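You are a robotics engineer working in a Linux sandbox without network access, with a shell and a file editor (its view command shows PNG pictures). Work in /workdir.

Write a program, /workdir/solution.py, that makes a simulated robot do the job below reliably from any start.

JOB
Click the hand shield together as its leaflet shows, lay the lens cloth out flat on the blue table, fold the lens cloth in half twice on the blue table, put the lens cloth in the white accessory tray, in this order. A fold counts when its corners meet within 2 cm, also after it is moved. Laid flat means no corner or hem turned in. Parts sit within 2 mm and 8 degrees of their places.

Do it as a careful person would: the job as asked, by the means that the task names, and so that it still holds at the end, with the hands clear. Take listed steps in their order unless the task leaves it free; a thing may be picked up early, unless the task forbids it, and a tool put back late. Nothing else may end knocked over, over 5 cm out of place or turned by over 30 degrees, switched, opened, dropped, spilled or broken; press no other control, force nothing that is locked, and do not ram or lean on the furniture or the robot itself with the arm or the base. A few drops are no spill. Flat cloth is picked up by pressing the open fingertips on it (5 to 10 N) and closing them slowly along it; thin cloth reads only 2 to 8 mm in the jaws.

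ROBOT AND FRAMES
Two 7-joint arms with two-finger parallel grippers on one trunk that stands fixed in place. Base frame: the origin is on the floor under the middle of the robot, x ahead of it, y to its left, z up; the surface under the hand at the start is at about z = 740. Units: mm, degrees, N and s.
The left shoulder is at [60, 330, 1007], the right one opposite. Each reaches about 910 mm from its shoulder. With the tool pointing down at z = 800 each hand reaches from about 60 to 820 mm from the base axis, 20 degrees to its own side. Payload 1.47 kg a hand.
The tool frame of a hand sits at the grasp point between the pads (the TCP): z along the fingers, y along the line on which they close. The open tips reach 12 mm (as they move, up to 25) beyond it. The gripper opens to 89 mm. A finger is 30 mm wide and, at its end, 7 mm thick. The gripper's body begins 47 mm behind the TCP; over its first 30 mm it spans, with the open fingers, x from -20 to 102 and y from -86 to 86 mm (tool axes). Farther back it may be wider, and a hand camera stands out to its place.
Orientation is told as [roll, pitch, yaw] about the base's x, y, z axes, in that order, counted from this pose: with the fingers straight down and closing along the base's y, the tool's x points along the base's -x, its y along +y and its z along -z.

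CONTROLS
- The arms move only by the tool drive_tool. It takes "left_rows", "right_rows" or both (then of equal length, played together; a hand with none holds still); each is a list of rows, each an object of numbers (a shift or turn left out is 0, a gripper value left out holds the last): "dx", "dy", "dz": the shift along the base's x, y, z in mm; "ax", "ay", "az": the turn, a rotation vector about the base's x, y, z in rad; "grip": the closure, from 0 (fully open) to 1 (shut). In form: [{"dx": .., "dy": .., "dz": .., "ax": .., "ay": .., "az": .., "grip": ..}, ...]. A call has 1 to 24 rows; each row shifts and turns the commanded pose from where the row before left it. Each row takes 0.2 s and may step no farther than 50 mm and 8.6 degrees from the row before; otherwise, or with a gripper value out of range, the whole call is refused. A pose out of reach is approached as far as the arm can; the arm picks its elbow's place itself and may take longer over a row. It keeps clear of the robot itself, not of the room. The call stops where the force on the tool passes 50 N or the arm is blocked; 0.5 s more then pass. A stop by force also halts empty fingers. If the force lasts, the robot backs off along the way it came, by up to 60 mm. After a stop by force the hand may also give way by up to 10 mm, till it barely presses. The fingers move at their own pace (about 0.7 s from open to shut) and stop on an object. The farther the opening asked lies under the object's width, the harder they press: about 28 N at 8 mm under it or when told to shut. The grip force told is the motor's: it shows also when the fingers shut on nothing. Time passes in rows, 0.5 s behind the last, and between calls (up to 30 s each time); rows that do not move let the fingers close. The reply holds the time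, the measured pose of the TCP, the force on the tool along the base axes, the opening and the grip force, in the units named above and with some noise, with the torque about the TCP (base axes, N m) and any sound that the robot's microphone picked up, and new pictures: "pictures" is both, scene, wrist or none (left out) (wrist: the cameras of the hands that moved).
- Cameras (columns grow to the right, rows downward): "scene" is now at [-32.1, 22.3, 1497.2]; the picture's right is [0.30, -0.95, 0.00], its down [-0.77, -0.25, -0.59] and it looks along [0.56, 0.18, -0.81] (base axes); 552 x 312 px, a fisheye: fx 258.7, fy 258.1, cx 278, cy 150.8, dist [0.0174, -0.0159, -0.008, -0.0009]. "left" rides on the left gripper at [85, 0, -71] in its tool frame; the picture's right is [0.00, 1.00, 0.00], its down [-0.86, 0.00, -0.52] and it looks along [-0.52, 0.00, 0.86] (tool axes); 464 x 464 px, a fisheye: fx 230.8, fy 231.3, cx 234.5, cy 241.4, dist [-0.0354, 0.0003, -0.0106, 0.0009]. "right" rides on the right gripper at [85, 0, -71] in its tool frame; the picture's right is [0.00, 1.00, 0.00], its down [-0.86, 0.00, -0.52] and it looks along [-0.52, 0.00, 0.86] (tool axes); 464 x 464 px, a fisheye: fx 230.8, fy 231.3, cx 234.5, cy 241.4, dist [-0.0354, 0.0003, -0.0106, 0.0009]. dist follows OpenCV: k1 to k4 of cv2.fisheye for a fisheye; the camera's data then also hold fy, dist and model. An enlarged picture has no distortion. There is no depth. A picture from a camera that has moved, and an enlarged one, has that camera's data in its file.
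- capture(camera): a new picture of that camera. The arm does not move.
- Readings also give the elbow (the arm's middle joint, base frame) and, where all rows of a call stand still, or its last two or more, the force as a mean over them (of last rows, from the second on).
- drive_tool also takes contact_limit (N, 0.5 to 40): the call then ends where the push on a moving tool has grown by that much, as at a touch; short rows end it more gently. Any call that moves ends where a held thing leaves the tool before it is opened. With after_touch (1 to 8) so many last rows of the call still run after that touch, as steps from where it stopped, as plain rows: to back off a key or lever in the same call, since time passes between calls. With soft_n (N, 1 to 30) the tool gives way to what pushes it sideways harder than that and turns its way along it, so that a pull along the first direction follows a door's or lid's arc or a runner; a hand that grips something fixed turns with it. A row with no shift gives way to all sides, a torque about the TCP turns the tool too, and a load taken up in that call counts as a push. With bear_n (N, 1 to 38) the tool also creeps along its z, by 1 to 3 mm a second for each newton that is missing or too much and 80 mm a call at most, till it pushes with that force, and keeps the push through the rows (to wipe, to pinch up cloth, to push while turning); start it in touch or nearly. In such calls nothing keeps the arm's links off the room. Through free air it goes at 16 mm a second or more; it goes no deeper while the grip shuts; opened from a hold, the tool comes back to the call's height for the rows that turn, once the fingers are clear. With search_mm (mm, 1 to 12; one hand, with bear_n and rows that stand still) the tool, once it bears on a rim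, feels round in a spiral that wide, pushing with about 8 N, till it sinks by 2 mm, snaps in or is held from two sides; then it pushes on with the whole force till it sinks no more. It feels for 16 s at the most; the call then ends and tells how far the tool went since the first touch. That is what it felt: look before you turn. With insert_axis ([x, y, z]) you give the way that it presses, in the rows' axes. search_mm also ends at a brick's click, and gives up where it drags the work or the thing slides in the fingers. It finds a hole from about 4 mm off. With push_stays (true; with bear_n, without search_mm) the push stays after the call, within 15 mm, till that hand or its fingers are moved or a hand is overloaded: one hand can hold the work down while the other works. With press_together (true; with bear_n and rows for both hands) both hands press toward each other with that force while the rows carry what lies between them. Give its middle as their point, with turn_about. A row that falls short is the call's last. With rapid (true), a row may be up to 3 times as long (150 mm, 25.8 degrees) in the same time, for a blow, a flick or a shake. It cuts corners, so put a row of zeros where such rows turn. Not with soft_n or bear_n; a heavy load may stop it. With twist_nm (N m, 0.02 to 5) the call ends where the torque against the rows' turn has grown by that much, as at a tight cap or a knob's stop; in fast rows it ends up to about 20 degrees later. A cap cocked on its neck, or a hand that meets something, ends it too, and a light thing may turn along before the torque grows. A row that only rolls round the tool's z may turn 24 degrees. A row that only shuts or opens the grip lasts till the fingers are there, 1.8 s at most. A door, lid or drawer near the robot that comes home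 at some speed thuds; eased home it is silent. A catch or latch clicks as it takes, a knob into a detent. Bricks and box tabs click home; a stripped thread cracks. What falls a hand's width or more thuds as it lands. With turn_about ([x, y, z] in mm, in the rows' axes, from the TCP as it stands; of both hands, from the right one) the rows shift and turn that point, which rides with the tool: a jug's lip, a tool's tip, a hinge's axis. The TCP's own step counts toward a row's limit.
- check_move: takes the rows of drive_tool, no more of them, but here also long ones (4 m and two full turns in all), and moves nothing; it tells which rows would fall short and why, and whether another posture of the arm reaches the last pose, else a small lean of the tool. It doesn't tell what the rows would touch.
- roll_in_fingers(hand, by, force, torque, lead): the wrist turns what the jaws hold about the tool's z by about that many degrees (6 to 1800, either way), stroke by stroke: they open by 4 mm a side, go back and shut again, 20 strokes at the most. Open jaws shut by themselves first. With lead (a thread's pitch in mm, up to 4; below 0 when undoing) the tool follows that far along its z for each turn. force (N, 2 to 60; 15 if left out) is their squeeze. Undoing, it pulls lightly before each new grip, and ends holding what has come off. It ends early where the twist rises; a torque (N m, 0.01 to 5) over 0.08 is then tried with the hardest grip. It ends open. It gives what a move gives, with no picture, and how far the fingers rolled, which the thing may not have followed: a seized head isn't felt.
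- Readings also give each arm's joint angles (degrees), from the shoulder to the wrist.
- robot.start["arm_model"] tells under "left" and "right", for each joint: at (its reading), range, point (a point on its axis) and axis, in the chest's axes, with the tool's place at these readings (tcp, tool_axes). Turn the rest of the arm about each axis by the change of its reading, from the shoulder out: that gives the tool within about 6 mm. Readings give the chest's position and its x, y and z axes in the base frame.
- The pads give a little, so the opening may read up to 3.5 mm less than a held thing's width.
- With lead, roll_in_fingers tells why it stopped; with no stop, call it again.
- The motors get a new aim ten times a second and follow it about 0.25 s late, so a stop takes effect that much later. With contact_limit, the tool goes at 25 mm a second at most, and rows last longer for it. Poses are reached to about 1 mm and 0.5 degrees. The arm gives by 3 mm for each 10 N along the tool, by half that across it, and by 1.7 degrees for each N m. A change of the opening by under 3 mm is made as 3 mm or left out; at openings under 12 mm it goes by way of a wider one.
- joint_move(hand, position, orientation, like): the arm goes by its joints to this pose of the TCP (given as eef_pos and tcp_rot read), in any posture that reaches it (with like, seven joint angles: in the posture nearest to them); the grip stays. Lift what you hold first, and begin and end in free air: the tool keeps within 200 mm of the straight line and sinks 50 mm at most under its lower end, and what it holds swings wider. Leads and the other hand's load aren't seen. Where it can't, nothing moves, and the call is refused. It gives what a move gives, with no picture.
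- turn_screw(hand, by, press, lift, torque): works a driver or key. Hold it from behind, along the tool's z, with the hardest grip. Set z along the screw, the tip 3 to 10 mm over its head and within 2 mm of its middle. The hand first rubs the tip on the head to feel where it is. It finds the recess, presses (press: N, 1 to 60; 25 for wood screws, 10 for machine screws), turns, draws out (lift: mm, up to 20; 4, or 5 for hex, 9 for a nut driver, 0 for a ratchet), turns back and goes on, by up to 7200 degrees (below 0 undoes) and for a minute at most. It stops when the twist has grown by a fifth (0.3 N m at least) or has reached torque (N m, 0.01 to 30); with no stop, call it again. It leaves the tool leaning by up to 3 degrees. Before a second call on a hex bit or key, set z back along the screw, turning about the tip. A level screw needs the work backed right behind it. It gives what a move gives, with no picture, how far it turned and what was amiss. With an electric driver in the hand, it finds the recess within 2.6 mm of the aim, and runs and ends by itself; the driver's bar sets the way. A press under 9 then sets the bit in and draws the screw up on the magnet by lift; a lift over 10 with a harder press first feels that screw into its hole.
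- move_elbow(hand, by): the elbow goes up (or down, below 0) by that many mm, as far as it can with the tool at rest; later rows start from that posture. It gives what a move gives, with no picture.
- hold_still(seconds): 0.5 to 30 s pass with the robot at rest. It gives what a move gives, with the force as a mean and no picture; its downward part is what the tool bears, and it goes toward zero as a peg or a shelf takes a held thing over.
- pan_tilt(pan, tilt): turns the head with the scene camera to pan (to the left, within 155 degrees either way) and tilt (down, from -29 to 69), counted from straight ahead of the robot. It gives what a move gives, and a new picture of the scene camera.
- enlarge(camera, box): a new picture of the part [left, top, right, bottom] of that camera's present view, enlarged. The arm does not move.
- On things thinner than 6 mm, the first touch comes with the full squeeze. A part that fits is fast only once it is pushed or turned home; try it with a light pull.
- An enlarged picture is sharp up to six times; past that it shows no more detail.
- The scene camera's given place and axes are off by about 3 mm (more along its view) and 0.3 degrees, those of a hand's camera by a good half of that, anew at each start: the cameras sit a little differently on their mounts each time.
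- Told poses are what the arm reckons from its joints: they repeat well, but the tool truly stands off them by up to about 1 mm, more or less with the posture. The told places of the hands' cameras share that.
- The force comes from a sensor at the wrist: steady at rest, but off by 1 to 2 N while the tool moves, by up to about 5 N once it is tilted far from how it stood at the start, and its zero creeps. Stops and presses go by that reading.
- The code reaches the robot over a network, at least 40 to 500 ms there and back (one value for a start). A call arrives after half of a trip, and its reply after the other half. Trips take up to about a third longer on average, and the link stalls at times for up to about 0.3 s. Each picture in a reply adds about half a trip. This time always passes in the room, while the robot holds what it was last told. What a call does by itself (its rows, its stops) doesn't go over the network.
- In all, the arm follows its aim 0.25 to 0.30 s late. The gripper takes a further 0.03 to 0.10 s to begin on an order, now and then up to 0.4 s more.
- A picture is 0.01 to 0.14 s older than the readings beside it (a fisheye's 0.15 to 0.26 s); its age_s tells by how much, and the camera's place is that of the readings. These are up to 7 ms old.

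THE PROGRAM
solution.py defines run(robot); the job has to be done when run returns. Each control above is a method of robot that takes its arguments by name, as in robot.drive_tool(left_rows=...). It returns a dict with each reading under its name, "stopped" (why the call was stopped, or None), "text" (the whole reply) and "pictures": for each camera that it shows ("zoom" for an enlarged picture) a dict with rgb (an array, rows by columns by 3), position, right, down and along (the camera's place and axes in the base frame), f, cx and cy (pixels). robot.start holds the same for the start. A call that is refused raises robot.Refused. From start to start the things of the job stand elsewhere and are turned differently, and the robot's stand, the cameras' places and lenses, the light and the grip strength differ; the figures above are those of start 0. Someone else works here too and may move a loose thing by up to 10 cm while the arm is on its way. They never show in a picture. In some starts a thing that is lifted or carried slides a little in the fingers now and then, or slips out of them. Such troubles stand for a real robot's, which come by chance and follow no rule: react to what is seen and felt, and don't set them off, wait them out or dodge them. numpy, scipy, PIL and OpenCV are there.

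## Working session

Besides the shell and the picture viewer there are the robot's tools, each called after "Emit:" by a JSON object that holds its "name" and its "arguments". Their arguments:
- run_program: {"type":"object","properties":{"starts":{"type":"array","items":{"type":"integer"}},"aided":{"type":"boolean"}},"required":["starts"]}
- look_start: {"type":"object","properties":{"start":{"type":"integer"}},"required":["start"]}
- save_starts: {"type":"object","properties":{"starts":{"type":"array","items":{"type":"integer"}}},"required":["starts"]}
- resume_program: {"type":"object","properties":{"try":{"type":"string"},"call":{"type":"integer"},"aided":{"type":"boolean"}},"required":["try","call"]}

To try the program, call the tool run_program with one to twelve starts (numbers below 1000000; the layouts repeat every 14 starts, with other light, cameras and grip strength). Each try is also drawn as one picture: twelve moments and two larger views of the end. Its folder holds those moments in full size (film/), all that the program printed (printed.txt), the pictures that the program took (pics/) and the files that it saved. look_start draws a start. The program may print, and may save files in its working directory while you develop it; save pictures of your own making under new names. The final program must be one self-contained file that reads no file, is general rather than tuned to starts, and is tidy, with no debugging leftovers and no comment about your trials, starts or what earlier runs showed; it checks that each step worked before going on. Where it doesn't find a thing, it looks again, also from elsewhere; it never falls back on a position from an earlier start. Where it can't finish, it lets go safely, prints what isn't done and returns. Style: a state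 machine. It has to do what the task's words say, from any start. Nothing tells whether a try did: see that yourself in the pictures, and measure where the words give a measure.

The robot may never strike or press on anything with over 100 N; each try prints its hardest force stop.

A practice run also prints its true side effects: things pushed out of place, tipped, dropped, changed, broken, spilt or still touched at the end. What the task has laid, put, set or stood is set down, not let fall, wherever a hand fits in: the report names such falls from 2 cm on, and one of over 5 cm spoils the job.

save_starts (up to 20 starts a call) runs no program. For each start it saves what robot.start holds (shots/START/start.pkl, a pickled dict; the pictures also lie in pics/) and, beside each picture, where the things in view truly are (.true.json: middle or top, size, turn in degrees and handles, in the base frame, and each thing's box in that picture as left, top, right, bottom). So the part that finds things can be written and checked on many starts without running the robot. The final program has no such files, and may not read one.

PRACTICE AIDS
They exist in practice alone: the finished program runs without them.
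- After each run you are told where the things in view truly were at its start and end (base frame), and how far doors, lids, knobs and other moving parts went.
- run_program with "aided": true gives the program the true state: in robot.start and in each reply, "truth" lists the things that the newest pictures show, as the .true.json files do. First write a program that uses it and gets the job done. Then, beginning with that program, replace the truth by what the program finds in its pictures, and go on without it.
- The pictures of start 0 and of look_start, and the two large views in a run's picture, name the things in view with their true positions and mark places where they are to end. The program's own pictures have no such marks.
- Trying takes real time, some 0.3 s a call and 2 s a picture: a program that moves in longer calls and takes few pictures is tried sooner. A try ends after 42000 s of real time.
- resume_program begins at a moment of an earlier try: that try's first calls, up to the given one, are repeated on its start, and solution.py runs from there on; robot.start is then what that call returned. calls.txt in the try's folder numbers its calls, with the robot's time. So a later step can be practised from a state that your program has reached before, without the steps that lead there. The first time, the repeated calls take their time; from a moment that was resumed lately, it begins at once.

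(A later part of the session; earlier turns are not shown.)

```bash
cd /workdir/dev; wc -l *.py; cat core.py
```

```text
    86 a1.py
   329 asm.py
    58 base.py
    34 cal.py
    11 chk.py
   120 cl.py
   321 cl2.py
   320 cl3.py
    39 clear.py
   383 core.py
   324 core_old.py
    51 dbg.py
    18 e1.py
    54 e10.py
    71 e11.py
    72 e12.py
    26 e13.py
    46 e14.py
    81 e15.py
    95 e16.py
    21 e17.py
     7 e18.py
    28 e2.py
    26 e3.py
   107 e4.py
    35 e5.py
    29 e6.py
    30 e7.py
     8 e8.py
    41 e9.py
    96 edges.py
    76 f2.py
    42 fake.py
    10 ident.py
     6 ids.py
    14 mont.py
    22 off.py
    17 ov.py
    24 sh2.py
    68 shape.py
     9 sv.py
    17 t1.py
    12 t2.py
     8 t3.py
    15 t4.py
    24 t5.py
    10 t6.py
    99 top_asm.py
    14 v1.py
     9 v10.py
    44 v11.py
    25 v12.py
    35 v13.py
    14 v14.py
    11 v15.py
    17 v16.py
    14 v17.py
    29 v2.py
    24 v3.py
    21 v4.py
    19 v5.py
     8 v6.py
    15 v7.py
    10 v8.py
    25 v9.py
   229 vis.py
  4003 total
import math
from enum import Enum

import cv2
import numpy as np
from scipy import ndimage, optimize
from scipy.spatial.transform import Rotation

DOWN = np.diag([-1.0, 1.0, -1.0])
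UP = np.array([0.0, 0.0, 1.0])
CAMERA_IN_TOOL = np.array([85.0, 0.0, -71.0])
STILL = [{}, {}]
TABLE = 740.0


class Trouble(Exception):
    """A step did not work."""


# ---------------------------------------------------------------- geometry

def unit(v):
    v = np.asarray(v, float)
    return v / max(np.linalg.norm(v), 1e-9)


def length(v):
    return float(np.linalg.norm(v))


def at(xy, z):
    return np.array([xy[0], xy[1], z], float)


def heading(degrees):
    return np.array([math.cos(math.radians(degrees)), math.sin(math.radians(degrees))])


def bearing(v):
    return math.degrees(math.atan2(v[1], v[0]))


def wrap(degrees, period=360.0):
    return (degrees + period / 2) % period - period / 2


def turn(axis, degrees):
    return Rotation.from_rotvec(unit(axis) * math.radians(degrees)).as_matrix()


def rotvec(matrix):
    return Rotation.from_matrix(matrix).as_rotvec()


def tool(yaw, lean=0.0, toward=0.0):
    """Fingers down, turned by yaw, then leant so that they point toward a bearing."""
    return turn(at(heading(toward - 90), 0), lean) @ turn(UP, yaw) @ DOWN


def frame(along, closing):
    """The tool's axes from the way the fingers point and the line on which they close."""
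    z = unit(along)
    y = unit(closing - z * np.dot(closing, z))
    return np.column_stack([np.cross(y, z), y, z])


def angles_of(axes):
    return [float(a) for a in Rotation.from_matrix(axes @ DOWN.T).as_euler("xyz", degrees=True)]


def grip_for(opening):
    return float(np.clip(1 - opening / 88.8, 0, 1))


class Pose:
    """Where a thing is: its origin and its axes."""

    def __init__(self, origin, axes=np.eye(3)):
        self.origin, self.axes = np.array(origin, float), axes

    @property
    def yaw(self):
        return bearing(self.axes[:, 0])

    @property
    def tilt(self):
        return math.degrees(math.acos(np.clip(self.axes[2, 2], -1, 1)))

    def __call__(self, points):
        return self.origin + np.asarray(points, float) @ self.axes.T

    def __matmul__(self, other):
        return Pose(self(other.origin), self.axes @ other.axes)

    def inverse(self):
        return Pose(-self.origin @ self.axes, self.axes.T)

    def nudged(self, by):
        """Shifted (mm) and turned (degrees) along its own axes."""
        return self @ Pose(by[:3], Rotation.from_rotvec(by[3:], degrees=True).as_matrix())


def level(xy, z, yaw):
    return Pose(at(xy, z), turn(UP, yaw))


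# ---------------------------------------------------------------- cameras

def project(pic, points):
    d = np.asarray(points, float) - pic["position"]
    x, y, z = d @ pic["right"], d @ pic["down"], d @ pic["along"]
    if pic.get("model") == "fisheye":
        r = np.maximum(np.hypot(x, y), 1e-9)
        t = np.arctan2(r, z)
        s = t * np.polyval(np.r_[pic["dist"][::-1], 1], t * t) / r
    else:
        s = 1 / np.maximum(z, 1e-6)
    return np.stack([pic["cx"] + pic["f"] * x * s, pic["cy"] + pic.get("fy", pic["f"]) * y * s], -1)


def rays(pic, pixels):
    pixels = np.asarray(pixels, float)
    x = (pixels[..., 0] - pic["cx"]) / pic["f"]
    y = (pixels[..., 1] - pic["cy"]) / pic.get("fy", pic["f"])
    z = np.ones_like(x)
    if pic.get("model") == "fisheye":
        r = np.maximum(np.hypot(x, y), 1e-9)
        t = r.copy()
        for _ in range(8):
            t = r / np.polyval(np.r_[pic["dist"][::-1], 1], np.minimum(t, 1.5) ** 2)
        x, y, z = x * np.sin(t) / r, y * np.sin(t) / r, np.cos(t)
    d = x[..., None] * pic["right"] + y[..., None] * pic["down"] + z[..., None] * pic["along"]
    return d / np.linalg.norm(d, axis=-1, keepdims=True)


def on_plane(pic, pixels, z):
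    d = rays(pic, pixels)
    return pic["position"] + d * ((z - pic["position"][2]) / d[..., 2])[..., None]


def mounted(pic, hand):
    """A hand camera's data with the tool at this pose."""
    return dict(pic, position=hand(CAMERA_IN_TOOL), right=hand.axes[:, 1],
                down=hand.axes @ [-0.856, 0, -0.517], along=hand.axes @ [-0.517, 0, 0.856])


def box_round(pic, points):
    """The part of the picture that holds these points."""
    pixels = project(pic, points)
    height, width = pic["rgb"].shape[:2]
    low = np.clip(pixels.min(0), 0, [width - 20, height - 20])
    high = np.clip(pixels.max(0), low + 20, [width, height])
    return [int(low[0]), int(low[1]), int(high[0]), int(high[1])]


def square(centre, half, z):
    return np.array([[centre[0] + a * half, centre[1] + b * half, z] for a in (-1, 0, 1) for b in (-1, 0, 1)])


class Plan:
    """A picture redrawn on a level plane as seen from above: rows run along x, columns along y."""

    def __init__(self, pic, centre, half, z, step=1.0):
        self.pic, self.z, self.step = pic, z, step
        half = np.broadcast_to(half, 2)
        self.origin = np.asarray(centre[:2], float) - half
        i, j = np.mgrid[:int(2 * half[0] / step) + 1, :int(2 * half[1] / step) + 1]
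        self.x, self.y = self.origin[0] + i * step, self.origin[1] + j * step
        pixels = project(pic, np.dstack([self.x, self.y, np.full(i.shape, z)])).astype(np.float32)
        height, width = pic["rgb"].shape[:2]
        self.seen = (pixels >= 0).all(2) & (pixels[..., 0] <= width - 1) & (pixels[..., 1] <= height - 1)
        self.rgb = cv2.remap(np.ascontiguousarray(pic["rgb"]), pixels[..., 0], pixels[..., 1], cv2.INTER_LINEAR)

    def place(self, cells):
        """Base x, y of (column, row) cells."""
        return self.origin + np.asarray(cells, float)[..., ::-1] * self.step

    def cell(self, xy):
        return ((np.asarray(xy, float)[..., :2] - self.origin) / self.step)[..., ::-1]


# ---------------------------------------------------------------- arms

class Kinematics:
    """The arm's own model: where the tool is for given joints, and the reverse."""

    def __init__(self, model, chest, chest_axes):
        axes = np.array(chest_axes, float).T
        self.zero = np.radians(model["at"])
        self.limits = np.radians(model["range"])
        self.points = np.array(model["point"]) @ axes.T + chest
        self.axes = np.array([unit(axes @ a) for a in model["axis"]])
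        self.tcp = axes @ model["tcp"] + chest
        self.tool = axes @ np.array(model["tool_axes"]).T
        self.shoulder = self.points[0]

    def forward(self, joints):
        spin, shift = np.eye(3), np.zeros(3)
        points, axes = [], []
        turns = Rotation.from_rotvec(self.axes * (joints - self.zero)[:, None]).as_matrix()
        for point, axis, step in zip(self.points, self.axes, turns):
            points.append(spin @ point + shift)
            axes.append(spin @ axis)
            shift = shift + spin @ (point - step @ point)
            spin = spin @ step
        return spin @ self.tcp + shift, spin @ self.tool, np.array(points), np.array(axes)

    def solve(self, position, axes, seed):
        """Joints near the seed that reach the pose, or None."""
        joints = np.array(seed, float)
        for _ in range(60):
            p, r, points, joint_axes = self.forward(joints)
            error = np.r_[(position - p) / 300, rotvec(axes @ r.T)]
            if length(error) < 1e-3:
                return joints
            jacobian = np.vstack([np.cross(joint_axes, p - points).T / 300, joint_axes.T])
            step = jacobian.T @ np.linalg.solve(jacobian @ jacobian.T + 2e-3 * np.eye(6), error)
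            joints = joints + step * min(1, 0.4 / max(np.abs(step).max(), 1e-9))
        return None

    def margin(self, joints):
        """Degrees left to the nearest joint limit or to the stretched elbow."""
        room = np.minimum(joints - self.limits[:, 0], self.limits[:, 1] - joints)
        return float(min(np.degrees(room).min(), np.degrees(joints[3]) - 22))

    def posture(self, position, axes):
        """Elbow-up joints for the pose, or None."""
        reach = position - self.shoulder
        first = math.radians(bearing(reach)) * self.axes[0][2]
        best = None
        for last in (-2.0, 0.0, 2.0):
            joints = self.solve(position, axes, [first, 0.3, 0, 1.7, 0, 1.2, last])
            if joints is not None:
                joints[6] = wrap(joints[6], 2 * math.pi)
                cost = abs(joints[2]) + abs(joints[4])
                if self.margin(joints) > 0 and (best is None or cost < best[0]):
                    best = cost, joints
        return None if best is None else best[1]

    def ease(self, hand):
        """The margin of the joints with the tool at this pose."""
        joints = self.posture(hand.origin, hand.axes)
        return -1.0 if joints is None else self.margin(joints)


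class Arm:
    """One arm with its camera. It keeps track of the commanded pose, from which drive_tool's rows count."""

    def __init__(self, rig, name):
        start = rig.robot.start
        self.rig, self.name, self.side = rig, name, 1 if name == "left" else -1
        self.model = Kinematics(start["arm_model"][name], np.array(start["chest position"]), start["chest axes"])
        self.lens, self.eye = None, CAMERA_IN_TOOL
        self.sync()

    def reading(self, key):
        return self.rig.last[f"{self.name}_{key}"]

    @property
    def position(self):
        return np.array(self.reading("eef_pos"), float)

    @property
    def axes(self):
        return Rotation.from_euler("xyz", self.reading("tcp_rot"), degrees=True).as_matrix() @ DOWN

    @property
    def pose(self):
        return Pose(self.position, self.axes)

    @property
    def joints(self):
        return np.radians(self.reading("joint angles"))

    @property
    def opening(self):
        return float(self.reading("grip_width"))

    @property
    def force(self):
        return np.array(self.reading("wrist_force"), float)

    @property
    def torque(self):
        return 1000 * np.array(self.reading("torque"), float)

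    def holds(self, width):
        return abs(self.opening - width) < 4.5 and self.reading("grasp_force") > 6

    def sync(self):
        self.aim, self.aim_axes = self.position, self.axes

    def rows(self, position=None, axes=None, opening=None, speed=240.0, count=None):
        """Rows for a straight move from the commanded pose, which is moved on to its end."""
        position = self.aim if position is None else np.asarray(position, float)
        axes = self.aim_axes if axes is None else axes
        shift, spin = position - self.aim, rotvec(axes @ self.aim_axes.T)
        count = count or max(1, math.ceil(length(shift) / (0.2 * speed)), math.ceil(length(spin) / 0.145))
        row = dict(zip(("dx", "dy", "dz", "ax", "ay", "az"), map(float, np.r_[shift, spin] / count)))
        if opening is not None:
            row["grip"] = grip_for(opening)
        self.aim, self.aim_axes = position.copy(), axes
        return [dict(row) for _ in range(count)]

    def drive(self, rows, **options):
        return self.rig.drive({self: rows}, **options)

    def move(self, position=None, axes=None, opening=None, speed=240.0, **options):
        return self.drive(self.rows(position, axes, opening, speed), **options)

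    def feel(self, position, limit=4.0):
        """Move slowly; tells whether the tool touched something on the way."""
        return bool(self.move(position, speed=25, contact_limit=limit)["stopped"])

    def travel(self, position, axes, opening=None):
        """Go through free air to a pose, by the joints where a straight move would wind up the wrist."""
        position = np.asarray(position, float)
        goal = self.model.posture(position, axes)
        if goal is None:
            raise Trouble(f"the {self.name} hand does not reach {np.round(position)}")
        if np.abs(goal - self.joints)[[2, 4]].max() > 1.2 or not self.passable(position, axes):
            self.move(at(self.aim, max(self.aim[2], 910)))
            self.aim, self.aim_axes = at(position, max(position[2], 910)), axes
            self.rig.note(self.rig.robot.joint_move(hand=self.name, position=self.aim.tolist(),
                                                    orientation=angles_of(axes), like=np.degrees(goal).tolist()))
            self.sync()
        self.drive(self.rows(position, axes, opening) + STILL)

    def passable(self, position, axes):
        """Whether the joints keep off their limits on the straight way to a pose."""
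        joints, spin = self.joints, rotvec(axes @ self.aim_axes.T)
        count = max(1, math.ceil(length(position - self.aim) / 120), math.ceil(length(spin) / 0.5))
        for s in np.arange(1, count + 1) / count:
            joints = self.model.solve(self.aim + s * (position - self.aim),
                                      Rotation.from_rotvec(s * spin).as_matrix() @ self.aim_axes, joints)
            if joints is None or self.model.margin(joints) < 3:
                return False
        return True

    def park(self):
        self.travel([330, 480 * self.side, 1020], tool(180))

    def look(self, points=None):
        """A picture of the hand's camera, enlarged round the points if there are any."""
        if points is None:
            pic = self.rig.capture(self.name)
        else:
            pic = self.rig.enlarge(self.name, box_round(mounted(self.lens, self.pose), points))
        return dict(pic, position=self.pose(self.eye))


class Rig:
    """The robot with its two arms and its latest readings."""

    def __init__(self, robot):
        self.robot, self.last = robot, robot.start
        self.arms = self.left, self.right = Arm(self, "left"), Arm(self, "right")

    def note(self, reply):
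        self.last = {**self.last, **reply}
        return reply

    def drive(self, plan, **options):
        """Play rows for one or both arms. Any stop but an expected touch is a Trouble."""
        count = max(len(rows) for rows in plan.values())
        plan = {arm: rows + [{}] * (count - len(rows)) for arm, rows in plan.items()}
        for first in range(0, count, 24):
            part = {f"{arm.name}_rows": rows[first:first + 24] for arm, rows in plan.items()}
            reply = self.note(self.robot.drive_tool(**part, **options))
            if reply["stopped"]:
                break
        for arm in plan:
            if reply["stopped"] or "bear_n" in options or length(arm.aim - arm.position) > 12 + length(arm.force):
                arm.sync()
        if reply["stopped"] and not ("contact_limit" in options and "changed by" in reply["stopped"]):
            raise Trouble(reply["stopped"])
        return reply

    def capture(self, camera):
        return self.robot.capture(camera=camera)["pictures"][camera]

    def enlarge(self, camera, box):
        return self.robot.enlarge(camera=camera, box=box)["pictures"]["zoom"]
```

```bash
cd /workdir/dev; cat vis.py
```

```text
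# ---------------------------------------------------------------- finding rigid things

def shades(rgb):
    return np.moveaxis(cv2.GaussianBlur(rgb.astype(np.float32), (0, 0), 0.6), 2, 0)


def cyan(rgb):
    r, g, b = shades(rgb)
    return (g + b) / 2 - r


def green(rgb):
    r, g, b = shades(rgb)
    return g - r - b / 2


def amber(rgb):
    """Yellow, also where it is overexposed to white."""
    r, g, b = shades(rgb)
    return np.maximum(np.minimum(r, g) - b, 2.5 * (np.minimum(r, g) - 195))


def not_red(rgb):
    r, g, _ = shades(rgb)
    return np.minimum(g - r, 0)


def black(rgb):
    return -shades(rgb).max(0)


def red(rgb):
    r, g, b = shades(rgb)
    return r > 1.4 * np.maximum(g, b) + 5


def colours(pic, points):
    """Red, green and blue where the picture shows these points."""
    pixels = project(pic, points)
    return [ndimage.map_coordinates(shade, pixels.T[::-1], order=1) for shade in shades(pic["rgb"])]


def biggest(mask):
    labels, count = ndimage.label(mask)
    return labels == 1 + np.bincount(labels.ravel())[1:].argmax() if count else mask


def hull(mask):
    """The mask with its dents and holes filled."""
    points = cv2.findNonZero(mask.astype(np.uint8))
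    return mask if points is None else cv2.fillConvexPoly(mask.astype(np.uint8), cv2.convexHull(points), 1) > 0


def block(x, y, z, bevel=0.0):
    """The corners of a box with these spans, its edges cut back by bevel."""
    corners = np.array([[a, b, c] for a in x for b in y for c in z], float)
    inward = np.sign(corners.mean(0) - corners) * bevel
    return np.concatenate([corners + inward * (1 - keep) for keep in np.eye(3)]) if bevel else corners


def slab(long, wide, low, high):
    return block((-long / 2, long / 2), (-wide / 2, wide / 2), (low, high))


def edge(a, b, outward, spacing=1.5):
    """Samples along a straight edge, as rows of point, direction and outward vector."""
    a, b = np.array(a, float), np.array(b, float)
    count = max(1, int(length(b - a) / spacing))
    return np.array([[a + (k + 0.5) / count * (b - a), unit(b - a), outward] for k in range(count)], float)


def edge_marks(pic, image, edges, pose, reach):
    """Where the image falls most steeply across each edge sample: pixels, normals and the fall."""
    here = project(pic, pose(edges[:, 0]))
    along, outward = (project(pic, pose(edges[:, 0] + 0.1 * edges[:, k])) - here for k in (1, 2))
    normal = along[:, ::-1] * [-1, 1] / np.maximum(np.linalg.norm(along, axis=1), 1e-9)[:, None]
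    normal *= np.sign((normal * outward).sum(1))[:, None]
    steps = np.arange(-reach - 2, reach + 2.01, 0.25)
    spots = here[:, None] + steps[:, None] * normal[:, None]
    profile = ndimage.map_coordinates(image, [spots[..., 1], spots[..., 0]], order=1, mode="nearest")
    fall = -4 * ndimage.gaussian_filter1d(profile, 2.5, order=1, mode="nearest")[:, 8:-8]
    return here + steps[8:-8][fall.argmax(1), None] * normal, normal, fall.max(1)


def align(views, edges_of, pose, free, reaches, least=3.0):
    """Move a model's edges onto those in the (picture, image) views: the pose, and the share that fits."""
    def moved(values):
        by = np.zeros(6)
        by[list(free)] = values
        return pose.nudged(by)

    def misses(values):
        trial = moved(values)
        return strong * np.concatenate([((project(pic, trial(edges[:, 0])) - pixels) * normal).sum(1)
                                        for pic, edges, pixels, normal, _ in marks])

    for reach in reaches:
        marks = []
        for pic, image in views:
            edges = edges_of(pic, pose)
            marks.append((pic, edges, *edge_marks(pic, image, edges, pose, reach)))
        strong = np.concatenate([mark[4] > least for mark in marks])
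        found = optimize.least_squares(lambda values: np.r_[misses(values), 0.02 * values], np.zeros(len(free)),
                                       loss="cauchy", f_scale=reach / 5, max_nfev=20)
        pose = moved(found.x)
    return pose, float(np.mean(strong & (np.abs(found.fun[:len(strong)]) < reaches[-1] / 2)))


class Model:
    """A rigid thing made of convex blocks, with the shade that sets it off from its surroundings."""

    def __init__(self, name, shade, blocks, gap=0.0):
        self.name, self.shade, self.blocks, self.gap = name, shade, blocks, gap
        self.size = np.concatenate(blocks).max(0) * [2, 2, 1]

    def edges(self, pic, pose):
        """Samples of the outline that this camera sees."""
        eye = pose.inverse()(pic["position"])
        view = frame(-eye, np.cross(eye, [0.3, 1, 0.1]))
        def flatten(points):
            local = (points - eye) @ view
            return (100 * local[..., :2] / local[..., 2:]).astype(np.float32)
        outlines = [corners[cv2.convexHull(flatten(corners), returnPoints=False).ravel()] for corners in self.blocks]
        samples = []
        for outline in outlines:
            others = [flatten(other) for other in outlines if other is not outline]
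            for a, b in zip(outline, np.roll(outline, 1, 0)):
                outward = unit(np.cross(a - eye, b - eye))
                samples += [s for s in edge(a, b, outward * np.sign(outward @ (a - outline.mean(0))))
                            if abs(s[0, 0]) >= self.gap / 2
                            and all(cv2.pointPolygonTest(other, flatten(s[0]).tolist(), True) < -0.3 for other in others)]
        return np.array(samples)

    def fit(self, pic, pose, free=(0, 1, 5), reaches=(8, 4, 2, 1.5), front=np.inf):
        """The pose and the share of the outline that fits; with front, of so many mm at the +x end alone."""
        def edges_of(view, trial):
            edges = self.edges(view, trial)
            return edges[edges[:, 0, 0] > self.size[0] / 2 - front]
        scale = pic["f"] / length(pic["position"] - pose.origin)
        return align([(pic, self.shade(pic["rgb"]))], edges_of, pose, free, [max(2, r * scale) for r in reaches])

    def stances(self, guess):
        """The ways in which it may rest at a guessed place, each with the freedoms that this leaves."""
        yield guess, (0, 1, 5)

    def locate(self, pic, guess):
        """The best fit near a guess. A tilted, raised or sunken pose is taken only where it fits clearly better."""
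        fits = []
        for stance, free in self.stances(guess):
            pose, share = self.fit(pic, stance, free, (11, 7, 3, 1.5))
            best = share
            for nearer in (0, 16, -14):
                if best > 0.85:
                    break
                start = Pose(pose.origin + nearer * unit(pic["position"] - pose.origin), pose.axes)
                loose, loose_share = self.fit(pic, self.fit(pic, start, free, (9, 4))[0], range(6), (4, 3, 2, 1.5))
                if loose_share > best + 0.08:
                    best, found = loose_share, Pose(loose.origin - 2 * unit(pic["position"] - loose.origin), loose.axes)
            if best > share and ((pose.inverse() @ found).tilt > 3 or abs(found.origin[2] - pose.origin[2]) > 4.5):
                pose = found
            fits.append((pose, best))
        return max(fits, key=lambda fit: fit[1])

    def guesses(self, plan, allowed, count=3):
        """The level poses at which the plan shows this thing's oblong best."""
        image = self.shade(plan.rgb)
        middle = (np.array(image.shape[::-1]) - 1) / 2
        best, best_yaw = np.zeros(image.shape), np.zeros(image.shape)
        for yaw in range(0, 180, 6):
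            spin = cv2.getRotationMatrix2D(tuple(middle), -yaw, 1)
            turned = cv2.warpAffine(image, spin, image.shape[::-1], borderMode=cv2.BORDER_REPLICATE)
            sides = []
            for axis in (0, 1):
                half, span = round(self.size[axis] / 2 / plan.step), round(0.9 * self.size[1 - axis] / plan.step)
                slope = np.clip(ndimage.gaussian_filter1d(turned, 0.8, axis, order=1), -15, 15)
                sides += [np.roll(ndimage.uniform_filter1d(ndimage.maximum_filter1d(s * slope, 4, axis), span, 1 - axis), s * half, axis)
                          for s in (-1, 1)]
            score = cv2.warpAffine(np.mean(sides, 0) + np.min(sides, 0), spin, image.shape[::-1], flags=cv2.WARP_INVERSE_MAP)
            best_yaw[score > best] = yaw
            best = np.maximum(best, score)
        best = ndimage.gaussian_filter(best, 1.0) * (allowed & plan.seen)
        poses = []
        for _ in range(count):
            cell = np.unravel_index(best.argmax(), best.shape)
            if best[cell] < 4:
                break
            poses.append(level([plan.x[cell], plan.y[cell]], plan.z - self.size[2], best_yaw[cell]))
            best[np.hypot(plan.x - plan.x[cell], plan.y - plan.y[cell]) < 35] = 0
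        return poses


class GripModel(Model):
    """The grip has a foot at one end, and may have fallen on its side."""

    def stances(self, guess):
        for yaw in (guess.yaw, guess.yaw + 180):
            upright = level(guess.origin, guess.origin[2], yaw)
            yield upright, (0, 1, 5)
            for roll in (90, -90):
                for middle in (12, 30):
                    yield upright.nudged([0, 0, 14, roll, 0, 0]).nudged([0, 0, -middle, 0, 0, 0]), (0, 2, 4)


def calibrate(arm):
    """Find where the hand's camera truly sits from how it sees the open fingers."""
    half = arm.opening / 2
    edges = np.concatenate([e for s in (-1, 1) for e in (
        edge([15, s * (half + 7.29), -2], [15, s * (half + 7.29), 9], [0, s, 0], 0.6),
        edge([14, s * (half + 3.5), 12.55], [14, s * (half + 6), 12.55], UP, 0.2),
        edge([-11, s * half, 11.98], [11, s * half, 11.98], UP, 1),
        edge([-15.06, s * half, -12], [-15.06, s * half, 7], [-1, 0, 0], 1))])
    arm.lens, views = arm.rig.capture(arm.name), []
    for box in ([95, 270, 175, 350], [294, 270, 374, 350]):
        pic = mounted(arm.rig.enlarge(arm.name, box), Pose(np.zeros(3)))
        views.append((pic, -60 * np.log(shades(pic["rgb"]).max(0) + 20)))
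    fingers, share = align(views, lambda pic, pose: edges, Pose(np.zeros(3)), (0, 1, 2), (40, 12, 4, 2), 1.5)
    if share > 0.2 and length(fingers.origin) < 9:
        arm.eye = CAMERA_IN_TOOL - fingers.origin + [0.35, 0.1, -2.2]


CLEAR = Model("clear cover glass", cyan, [slab(108.4, 51.4, 0, 3)])
FILTER = Model("dark green filter glass", green, [slab(108, 51, 2.5, 3)])
RETAINER = Model("yellow retainer", amber, [slab(108.3, 51.3, 0, 12)])
GRIP = GripModel("black grip", black, [block((-55, 55), (-14, 14), (20, 42), 4.5), block((15, 55), (-14.2, 14.2), (0, 20)),
                                       block((-32, -20), (-6, 6), (0, 20))])
HOLDER = Model("window holder", not_red, [slab(115.2, 58.2, 18.2, 18.5)], gap=40)
SOCKET = Model("grip socket", not_red, [slab(47.2, 35.2, 9.2, 9.5)])
```

```bash
cd /workdir/dev; cat asm.py
```

```text
# ---------------------------------------------------------------- the hand shield

FLIP = np.diag([1.0, -1.0, -1.0])
BOARD = TABLE + 10
SHELL_FLOOR = BOARD + 3
CLEARANCE = BOARD + 48
HOVER = 5.0


class Part:
    """A part of the shield: the height at which it waits, how it lies in the fingers and where it goes."""

    def __init__(self, model, mount, rest, seat, depth, ahead=0.0, play=(2.8, 3.0), snaps=False):
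        self.model, self.mount, self.rest, self.play, self.snaps = model, mount, rest, play, snaps
        self.width = model.size[1] - 0.3
        self.seat = Pose([-ahead, 0, seat])
        self.hold = Pose([-ahead, 0, depth], FLIP)
        self.rim = mount.size[2] + 0.8 - seat


PARTS = (Part(CLEAR, HOLDER, BOARD + 8, 5.5, 21),
         Part(FILTER, HOLDER, BOARD + 8, 8.5, 21),
         Part(CLEAR, HOLDER, BOARD + 8, 11.5, 21),
         Part(RETAINER, HOLDER, BOARD, 15, 26, play=(2.8, 4.0), snaps=True),
         Part(GRIP, SOCKET, BOARD, 0, 47, ahead=35, play=(8.0, 8.0), snaps=True))


def raised(pose, by):
    return Pose(pose.origin + by * UP, pose.axes)


def is_green(pic, pose):
    r, g, b = np.median(colours(pic, square(pose.origin, 12, pose.origin[2])), axis=1)
    return g > 1.25 * max(r, b)


def handy(arm, hands, bias=0.0):
    """Of several poses of the tool, the one for which the wrist turns least."""
    return min(hands, key=lambda hand: abs(wrap(hand.yaw - bearing(hand.origin - arm.model.shoulder) - bias)))


class Shield:
    """Finding the shield's parts and putting them in."""

    def __init__(self, rig):
        self.rig, self.todo = rig, list(PARTS)
        self.middle = self.spot_shell()
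        self.arm, self.helper = (rig.left, rig.right) if self.middle[1] > 110 else (rig.right, rig.left)
        self.mounts, self.overview, self.emptied, self.surveys = {}, None, [], 0
        self.found = self.held = None
        self.snapped = False

    @property
    def part(self):
        return self.todo[0]

    @property
    def place(self):
        """Where the present part belongs."""
        return self.mounts[self.part.mount] @ self.part.seat

    @property
    def holding(self):
        return self.held is not None and self.arm.holds(self.part.width)

    def spot_shell(self):
        """The middle of the red shell, as the head sees it."""
        for pan in (None, 15, -15, 40):
            if pan is not None:
                for arm in self.rig.arms:
                    arm.park()
                self.rig.robot.pan_tilt(pan=pan, tilt=54)
            plan = Plan(self.rig.capture("scene"), (600, 100), (300, 550), BOARD + 15, 4.0)
            shell = biggest(ndimage.binary_opening(red(plan.rgb) & plan.seen, iterations=2))
            if shell.sum() * plan.step ** 2 > 38000:
                return np.array([plan.x[shell].mean(), plan.y[shell].mean()])
        raise Trouble("the shield's shell is not in sight")

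    def survey(self):
        """Look over the board from high up, each time from another place, and find the holder and the socket."""
        offset = ((-50, -85), (-90, -20), (-60, -170), (-130, -90))[self.surveys % 4]
        self.surveys += 1
        axes = tool(180, 8, 0)
        self.arm.travel(at(self.middle + offset, TABLE + 370) - axes @ CAMERA_IN_TOOL, axes, 70)
        self.overview, self.emptied = self.arm.look(), []
        plan = Plan(self.overview, self.middle, 260, SHELL_FLOOR + HOLDER.size[2], 2.0)
        shell = hull(biggest(ndimage.binary_opening(red(plan.rgb), iterations=2)))
        fits = [HOLDER.locate(self.overview, guess) for guess in HOLDER.guesses(plan, shell, 4)]
        holder, share = max(fits, key=lambda fit: fit[1], default=(None, 0))
        if share < 0.7:
            raise Trouble("the window holder is not in sight")
        self.middle = np.array([plan.x[shell].mean(), plan.y[shell].mean()])
        centre = on_plane(self.overview, project(self.overview, holder(HOLDER.size * UP)), plan.z)[:2]
        outward = bearing(centre - self.middle)
        ahead = outward + wrap(holder.yaw + 90 - outward, 180)
        self.mounts[HOLDER] = level(centre, SHELL_FLOOR, ahead - 90 * self.arm.side)
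        self.mounts[SOCKET] = level(centre - 100 * heading(ahead), SHELL_FLOOR, ahead)

    def look_down(self, target, yaw):
        """A picture from 160 mm straight over a point, with the camera toward a bearing."""
        axes = tool(yaw + 180)
        self.arm.travel(target + 160 * UP - axes @ CAMERA_IN_TOOL, axes)
        return self.arm.look()

    def measure_mount(self):
        """Measure the present part's holder or socket from above; gives the picture and the share of the rim in view."""
        model = self.part.mount
        guess = self.mounts[model]
        pic = self.look_down(guess(model.size * UP), guess.yaw)
        pose, share = model.fit(pic, guess)
        if share < 0.45:
            raise Trouble(f"the {model.name} is not where it was")
        self.mounts[model] = pose
        return pic, share

    def candidates(self):
        """Where the overview may show the present part. The first glass may lie on the holder, and then comes first."""
        part, model = self.part, self.part.model
        plan = Plan(self.overview, self.middle + [-40, -70], 340, part.rest + model.size[2], 2.0)
        allowed = plan.x > self.middle[0] - 330
        for place in self.emptied:
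            allowed &= np.hypot(plan.x - place[0], plan.y - place[1]) > 25
        ranked = []
        for guess in model.guesses(plan, allowed, 4):
            pose, share = model.locate(self.overview, guess)
            mistaken = part in PARTS[:3] and is_green(self.overview, pose) != (model is FILTER)
            if share > 0.6 and (not mistaken or length(pose.origin - self.place.origin) < 45):
                middle = on_plane(self.overview, project(self.overview, pose(model.size * UP / 2)), part.rest + model.size[2] / 2)
                distance = length(middle - self.place.origin) * {PARTS[0]: 1, PARTS[2]: -1}.get(part, 0)
                ranked.append((distance / 1500 - share, Pose(pose.origin + middle - pose(model.size * UP / 2), pose.axes)))
        return [pose for _, pose in sorted(ranked, key=lambda item: item[0])]

    def find(self):
        """Look at the candidates from nearby, and measure the one that is the part."""
        part, model = self.part, self.part.model
        for pose in self.candidates():
            centre = pose(model.size * UP / 2)
            hand = self.grasp(level(centre, part.rest, pose.yaw) if model is not GRIP else pose)
            if max(arm.model.ease(hand) for arm in self.rig.arms) < 0:
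                continue
            pic = self.look_down(centre + ([-60, 0, 10] if model is GRIP else 0), hand.yaw)
            self.found, share = model.locate(pic, level(centre, part.rest, pose.yaw))
            if share > 0.65 and self.is_part(pic, self.found):
                return
        raise Trouble(f"the {model.name} is not in sight")

    def is_part(self, pic, pose):
        """The glasses are of one size: from nearby the filter is green, and a clear one has a blue border."""
        model = self.part.model
        if model is CLEAR:
            edges = model.edges(pic, pose)
            r, g, b = colours(pic, pose(edges[:, 0] - 1.5 * edges[:, 2]))
            return np.percentile((b - np.maximum(r, 0.8 * g)) / (b + 20), 25) > 0.05
        return model is not FILTER or is_green(pic, pose)

    def grasp(self, pose):
        """The tool's pose for taking the part where it lies."""
        turns = (0,) if self.part.model is GRIP and pose.tilt < 45 else (0, 180)
        hands = [pose.nudged([0, 0, 0, 0, 0, yaw]) @ self.part.hold.inverse() for yaw in turns]
        return handy(self.arm, hands, -35 * self.arm.side)

    def take(self, arm, hand, width):
        """Go down over a thing with the tool at this pose and shut the fingers on it."""
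        along = hand.axes[:, 2]
        over = hand.origin - 45 * along
        arm.travel(at(over, max(over[2], CLEARANCE + 25)), hand.axes, width + (22 if self.part.snaps else 15))
        if arm.feel(hand.origin):
            if length(arm.position - hand.origin) > 9:
                raise Trouble("the fingers came down on something")
            arm.move(arm.aim - 3.5 * along)
        arm.drive(STILL[:1] + arm.rows(opening=width - (12 if self.part.snaps else 5)))
        if not arm.holds(width):
            raise Trouble(f"the {self.part.model.name} is not in the fingers")

    def pick(self):
        """Take the part; tells whether it is already over its seat."""
        hand = self.grasp(self.found)
        self.take(self.arm, hand, self.part.width)
        self.held, self.found = self.part.hold, hand @ self.part.hold
        self.emptied.append(self.found.origin)
        return self.part.snaps and length(self.found.origin - self.place.origin) < 4

    def carry(self, hand):
        """Lift what is held over the shell's walls and bring it above a pose of the tool."""
        arm, height = self.arm, CLEARANCE + max(self.held.origin[2], 23)
        arm.move(at(arm.aim, max(height, arm.aim[2])), speed=160)
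        arm.travel(at(hand.origin, height), hand.axes)

    def set_down(self, place):
        arm, hand = self.arm, place @ self.held.inverse()
        self.carry(hand)
        arm.move(hand.origin + 16 * UP)
        arm.feel(hand.origin - 12 * UP, 2.5)
        self.let_go()

    def let_go(self):
        arm, self.held = self.arm, None
        arm.drive(arm.rows(opening=arm.opening + 12) + arm.rows(at(arm.aim, CLEARANCE + 45)))

    def stand_up(self):
        """The helper lifts the fallen grip by one end and hands it over, to be set down on its foot."""
        arm, helper, lying = self.arm, self.helper, self.found
        side_up = np.sign(lying.axes[2, 1])
        ends = [Pose([x, 13 * side_up, 21], frame(np.array([0, -side_up, 0]), UP * np.sign(x) * side_up)) for x in (-26, 35)]
        lying = Pose(lying([0, 0, 21]), turn(UP, lying.yaw) @ turn([1, 0, 0], 90 * side_up)).nudged([0, 0, -21, 0, 0, 0])
        hand = handy(helper, [lying @ end for end in ends])
        giving = lying.inverse() @ hand
        held = Pose([-35, 0, 47], FLIP if giving.origin[0] < 0 else DOWN)
        meetings = [level([430, 40 * arm.side], TABLE + 200, yaw + 90 * (1 + arm.side * side_up))
                    .nudged([0, 0, 0, 45 * side_up, 0, 0]) for yaw in (-25, 25)]
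        meeting = max(meetings, key=lambda grip: min(helper.model.ease(grip @ giving), arm.model.ease(grip @ held.inverse())))
        arm.park()
        self.take(helper, hand, GRIP.size[2])
        helper.move(helper.aim + 90 * UP)
        giving = meeting @ giving
        helper.travel(giving.origin, giving.axes)
        self.take(arm, meeting @ held.inverse(), self.part.width)
        self.held = held
        helper.drive(helper.rows(opening=72) + helper.rows(helper.aim - 90 * giving.axes[:, 2]))
        helper.park()
        front = self.mounts[SOCKET].nudged([-116, 0, BOARD - SHELL_FLOOR, 0, 0, 0])
        spots = [front.nudged([0, 0, 0, 0, 0, yaw]) @ held.inverse() for yaw in (90, -90)]
        self.found = handy(arm, spots) @ held
        self.set_down(self.found)

    def size_up(self):
        """Bring the part over the shell and see how it lies in the fingers; tells whether that will do."""
        arm, part = self.arm, self.part
        self.carry(self.place @ part.hold.inverse() @ part.seat.inverse())
        guess = arm.pose @ part.hold
        pic = arm.look(guess(block((15 if part.model is GRIP else -65, 68), (-36, 36), (-5, 15))))
        if part.model is GRIP:
            pose, share = GRIP.fit(pic, guess, (0, 1, 2), (10, 6, 3, 1.5, 1), front=8)
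        else:
            pose, share = part.model.fit(pic, guess, (0, 1, 2, 4), (8, 4, 2, 1.5, 1))
        if share < 0.35:
            return False
        self.held = arm.pose.inverse() @ pose
        slide = part.hold.inverse() @ self.held
        return abs(slide.origin[0]) < part.play[0] and abs(slide.origin[2]) < part.play[1] and slide.tilt < 3

    def line_up(self):
        """Hold the part just over the rim and compare its front end with the mount's in one picture."""
        arm, part = self.arm, self.part
        hover = raised(self.place @ self.held.inverse(), part.rim + HOVER)
        arm.drive(arm.rows(at(hover.origin, arm.aim[2]), hover.axes) + arm.rows(hover.origin + 10 * UP))
        if arm.feel(hover.origin):
            raise Trouble(f"the {part.model.name} touched before the rim")
        arm.drive(STILL)
        mount, size = self.mounts[part.mount], part.mount.size
        pic = arm.look(mount(block((size[0] / 2 - 30, size[0] / 2 + 12), (-size[1] / 2 - 9, size[1] / 2 + 9), (0, size[2]))))
        mount, share = part.mount.fit(pic, mount, (0, 1), (4, 2, 1, 0.7), front=10)
        if share < 0.5:
            raise Trouble(f"the {part.mount.name} is not where it was")
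        self.mounts[part.mount] = mount
        pose, share = part.model.fit(pic, arm.pose @ self.held, (0,), (1.6, 1, 0.7), front=1)
        if share > 0.5:
            self.held = arm.pose.inverse() @ pose

    def enter(self):
        """Dip one side or corner below the rim, slide it against the wall, which centres the light shell, and level."""
        arm, part, place = self.arm, self.part, self.place
        inside = part.mount.size[:2] - 7
        low = np.sign((place.origin - arm.model.shoulder) @ place.axes)[:2] * [part.snaps, 1]
        corner = Pose(at(low * inside / 2, 0) - at(part.seat.origin, 0))
        slope = np.degrees(5 * low / inside)

        def hand(aside, height, tilt, along=0.0):
            moved = place.nudged([aside * low[0] + along, aside * low[1], part.rim + height, 0, 0, 0])
            return moved @ corner.nudged([0, 0, 0, -tilt * slope[1], tilt * slope[0], 0]) @ corner.inverse() @ self.held.inverse()

        def rows(pose, speed=20):
            return arm.rows(pose.origin, pose.axes, speed=speed)

        along = 0.0
        for _ in range(5):
            force, torque = arm.force, arm.torque
            arm.drive(rows(hand(-1.5, HOVER, 1, along)) + STILL[:1] + rows(hand(-1.5, -3.5, 1, along)) + STILL)
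            force = arm.force - force
            if part.model is RETAINER or force[2] < 2:
                arm.drive(rows(hand(1.5, -3.5, 1, along), 8) + STILL[:1] + rows(hand(1.2, -3.5, 0, along), 6))
                return
            torque = arm.torque - torque - np.cross(-self.held.origin[2] * UP, force)
            along += 0.9 * np.sign(torque @ place.axes[:, 1])
            arm.drive(arm.rows(arm.aim + (HOVER + 3.5) * UP) + STILL)
        raise Trouble(f"the {part.model.name} does not go in")

    def seat(self):
        """Lower the part to its seat, and press it home if it is one that snaps in."""
        arm, part = self.arm, self.part
        depth = (self.place @ self.held.inverse()).origin[2]
        arm.feel(arm.aim - (arm.position[2] - depth + 3) * UP, 3.0)
        if arm.position[2] > depth + 4.5:
            raise Trouble(f"the {part.model.name} jams")
        self.snapped = part.snaps and self.press()
        if part.snaps and not self.snapped:
            raise Trouble(f"the {part.model.name} does not snap in")
        self.let_go()

    def press(self):
        """Push harder step by step until it snaps. The arm gives outward under load, so the push leans inward."""
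        arm, snapped = self.arm, False
        start, top = arm.position, arm.position[2]
        push = 0.35 * unit(at(arm.model.shoulder - start, 0)) - UP
        for force in (20, 29, 35, 40, 44, 46):
            step = 0.62 * (force - arm.force[2]) * push + 0.15 * at(arm.force, 0)
            snapped = "snap" in arm.drive(arm.rows(arm.aim + step, speed=30) + STILL)["text"]
            if snapped or arm.position[2] < top - 5:
                break
        arm.drive(arm.rows(at(start, arm.position[2]), speed=40) + STILL[:1])
        return snapped

    def sits(self):
        """Look whether the present part is in its place. A glass that sits leaves the rim free."""
        model = self.part.model
        pic, rim = (self.look_down(self.place([0, 55, 30]), self.place.yaw), 0) if model is GRIP else self.measure_mount()
        if not self.part.snaps:
            return rim > 0.88 and self.is_part(pic, self.place)
        pose, share = model.fit(pic, self.place, reaches=(3, 2, 1.8))
        error = self.place.inverse() @ pose
        return self.snapped and share > 0.6 and length(error.origin) < 3 and abs(error.yaw) < 4

    def check(self):
        """Tick the present part off if it sits."""
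        done = self.sits()
        if done:
            self.todo.pop(0)
            self.snapped = False
        return done
```

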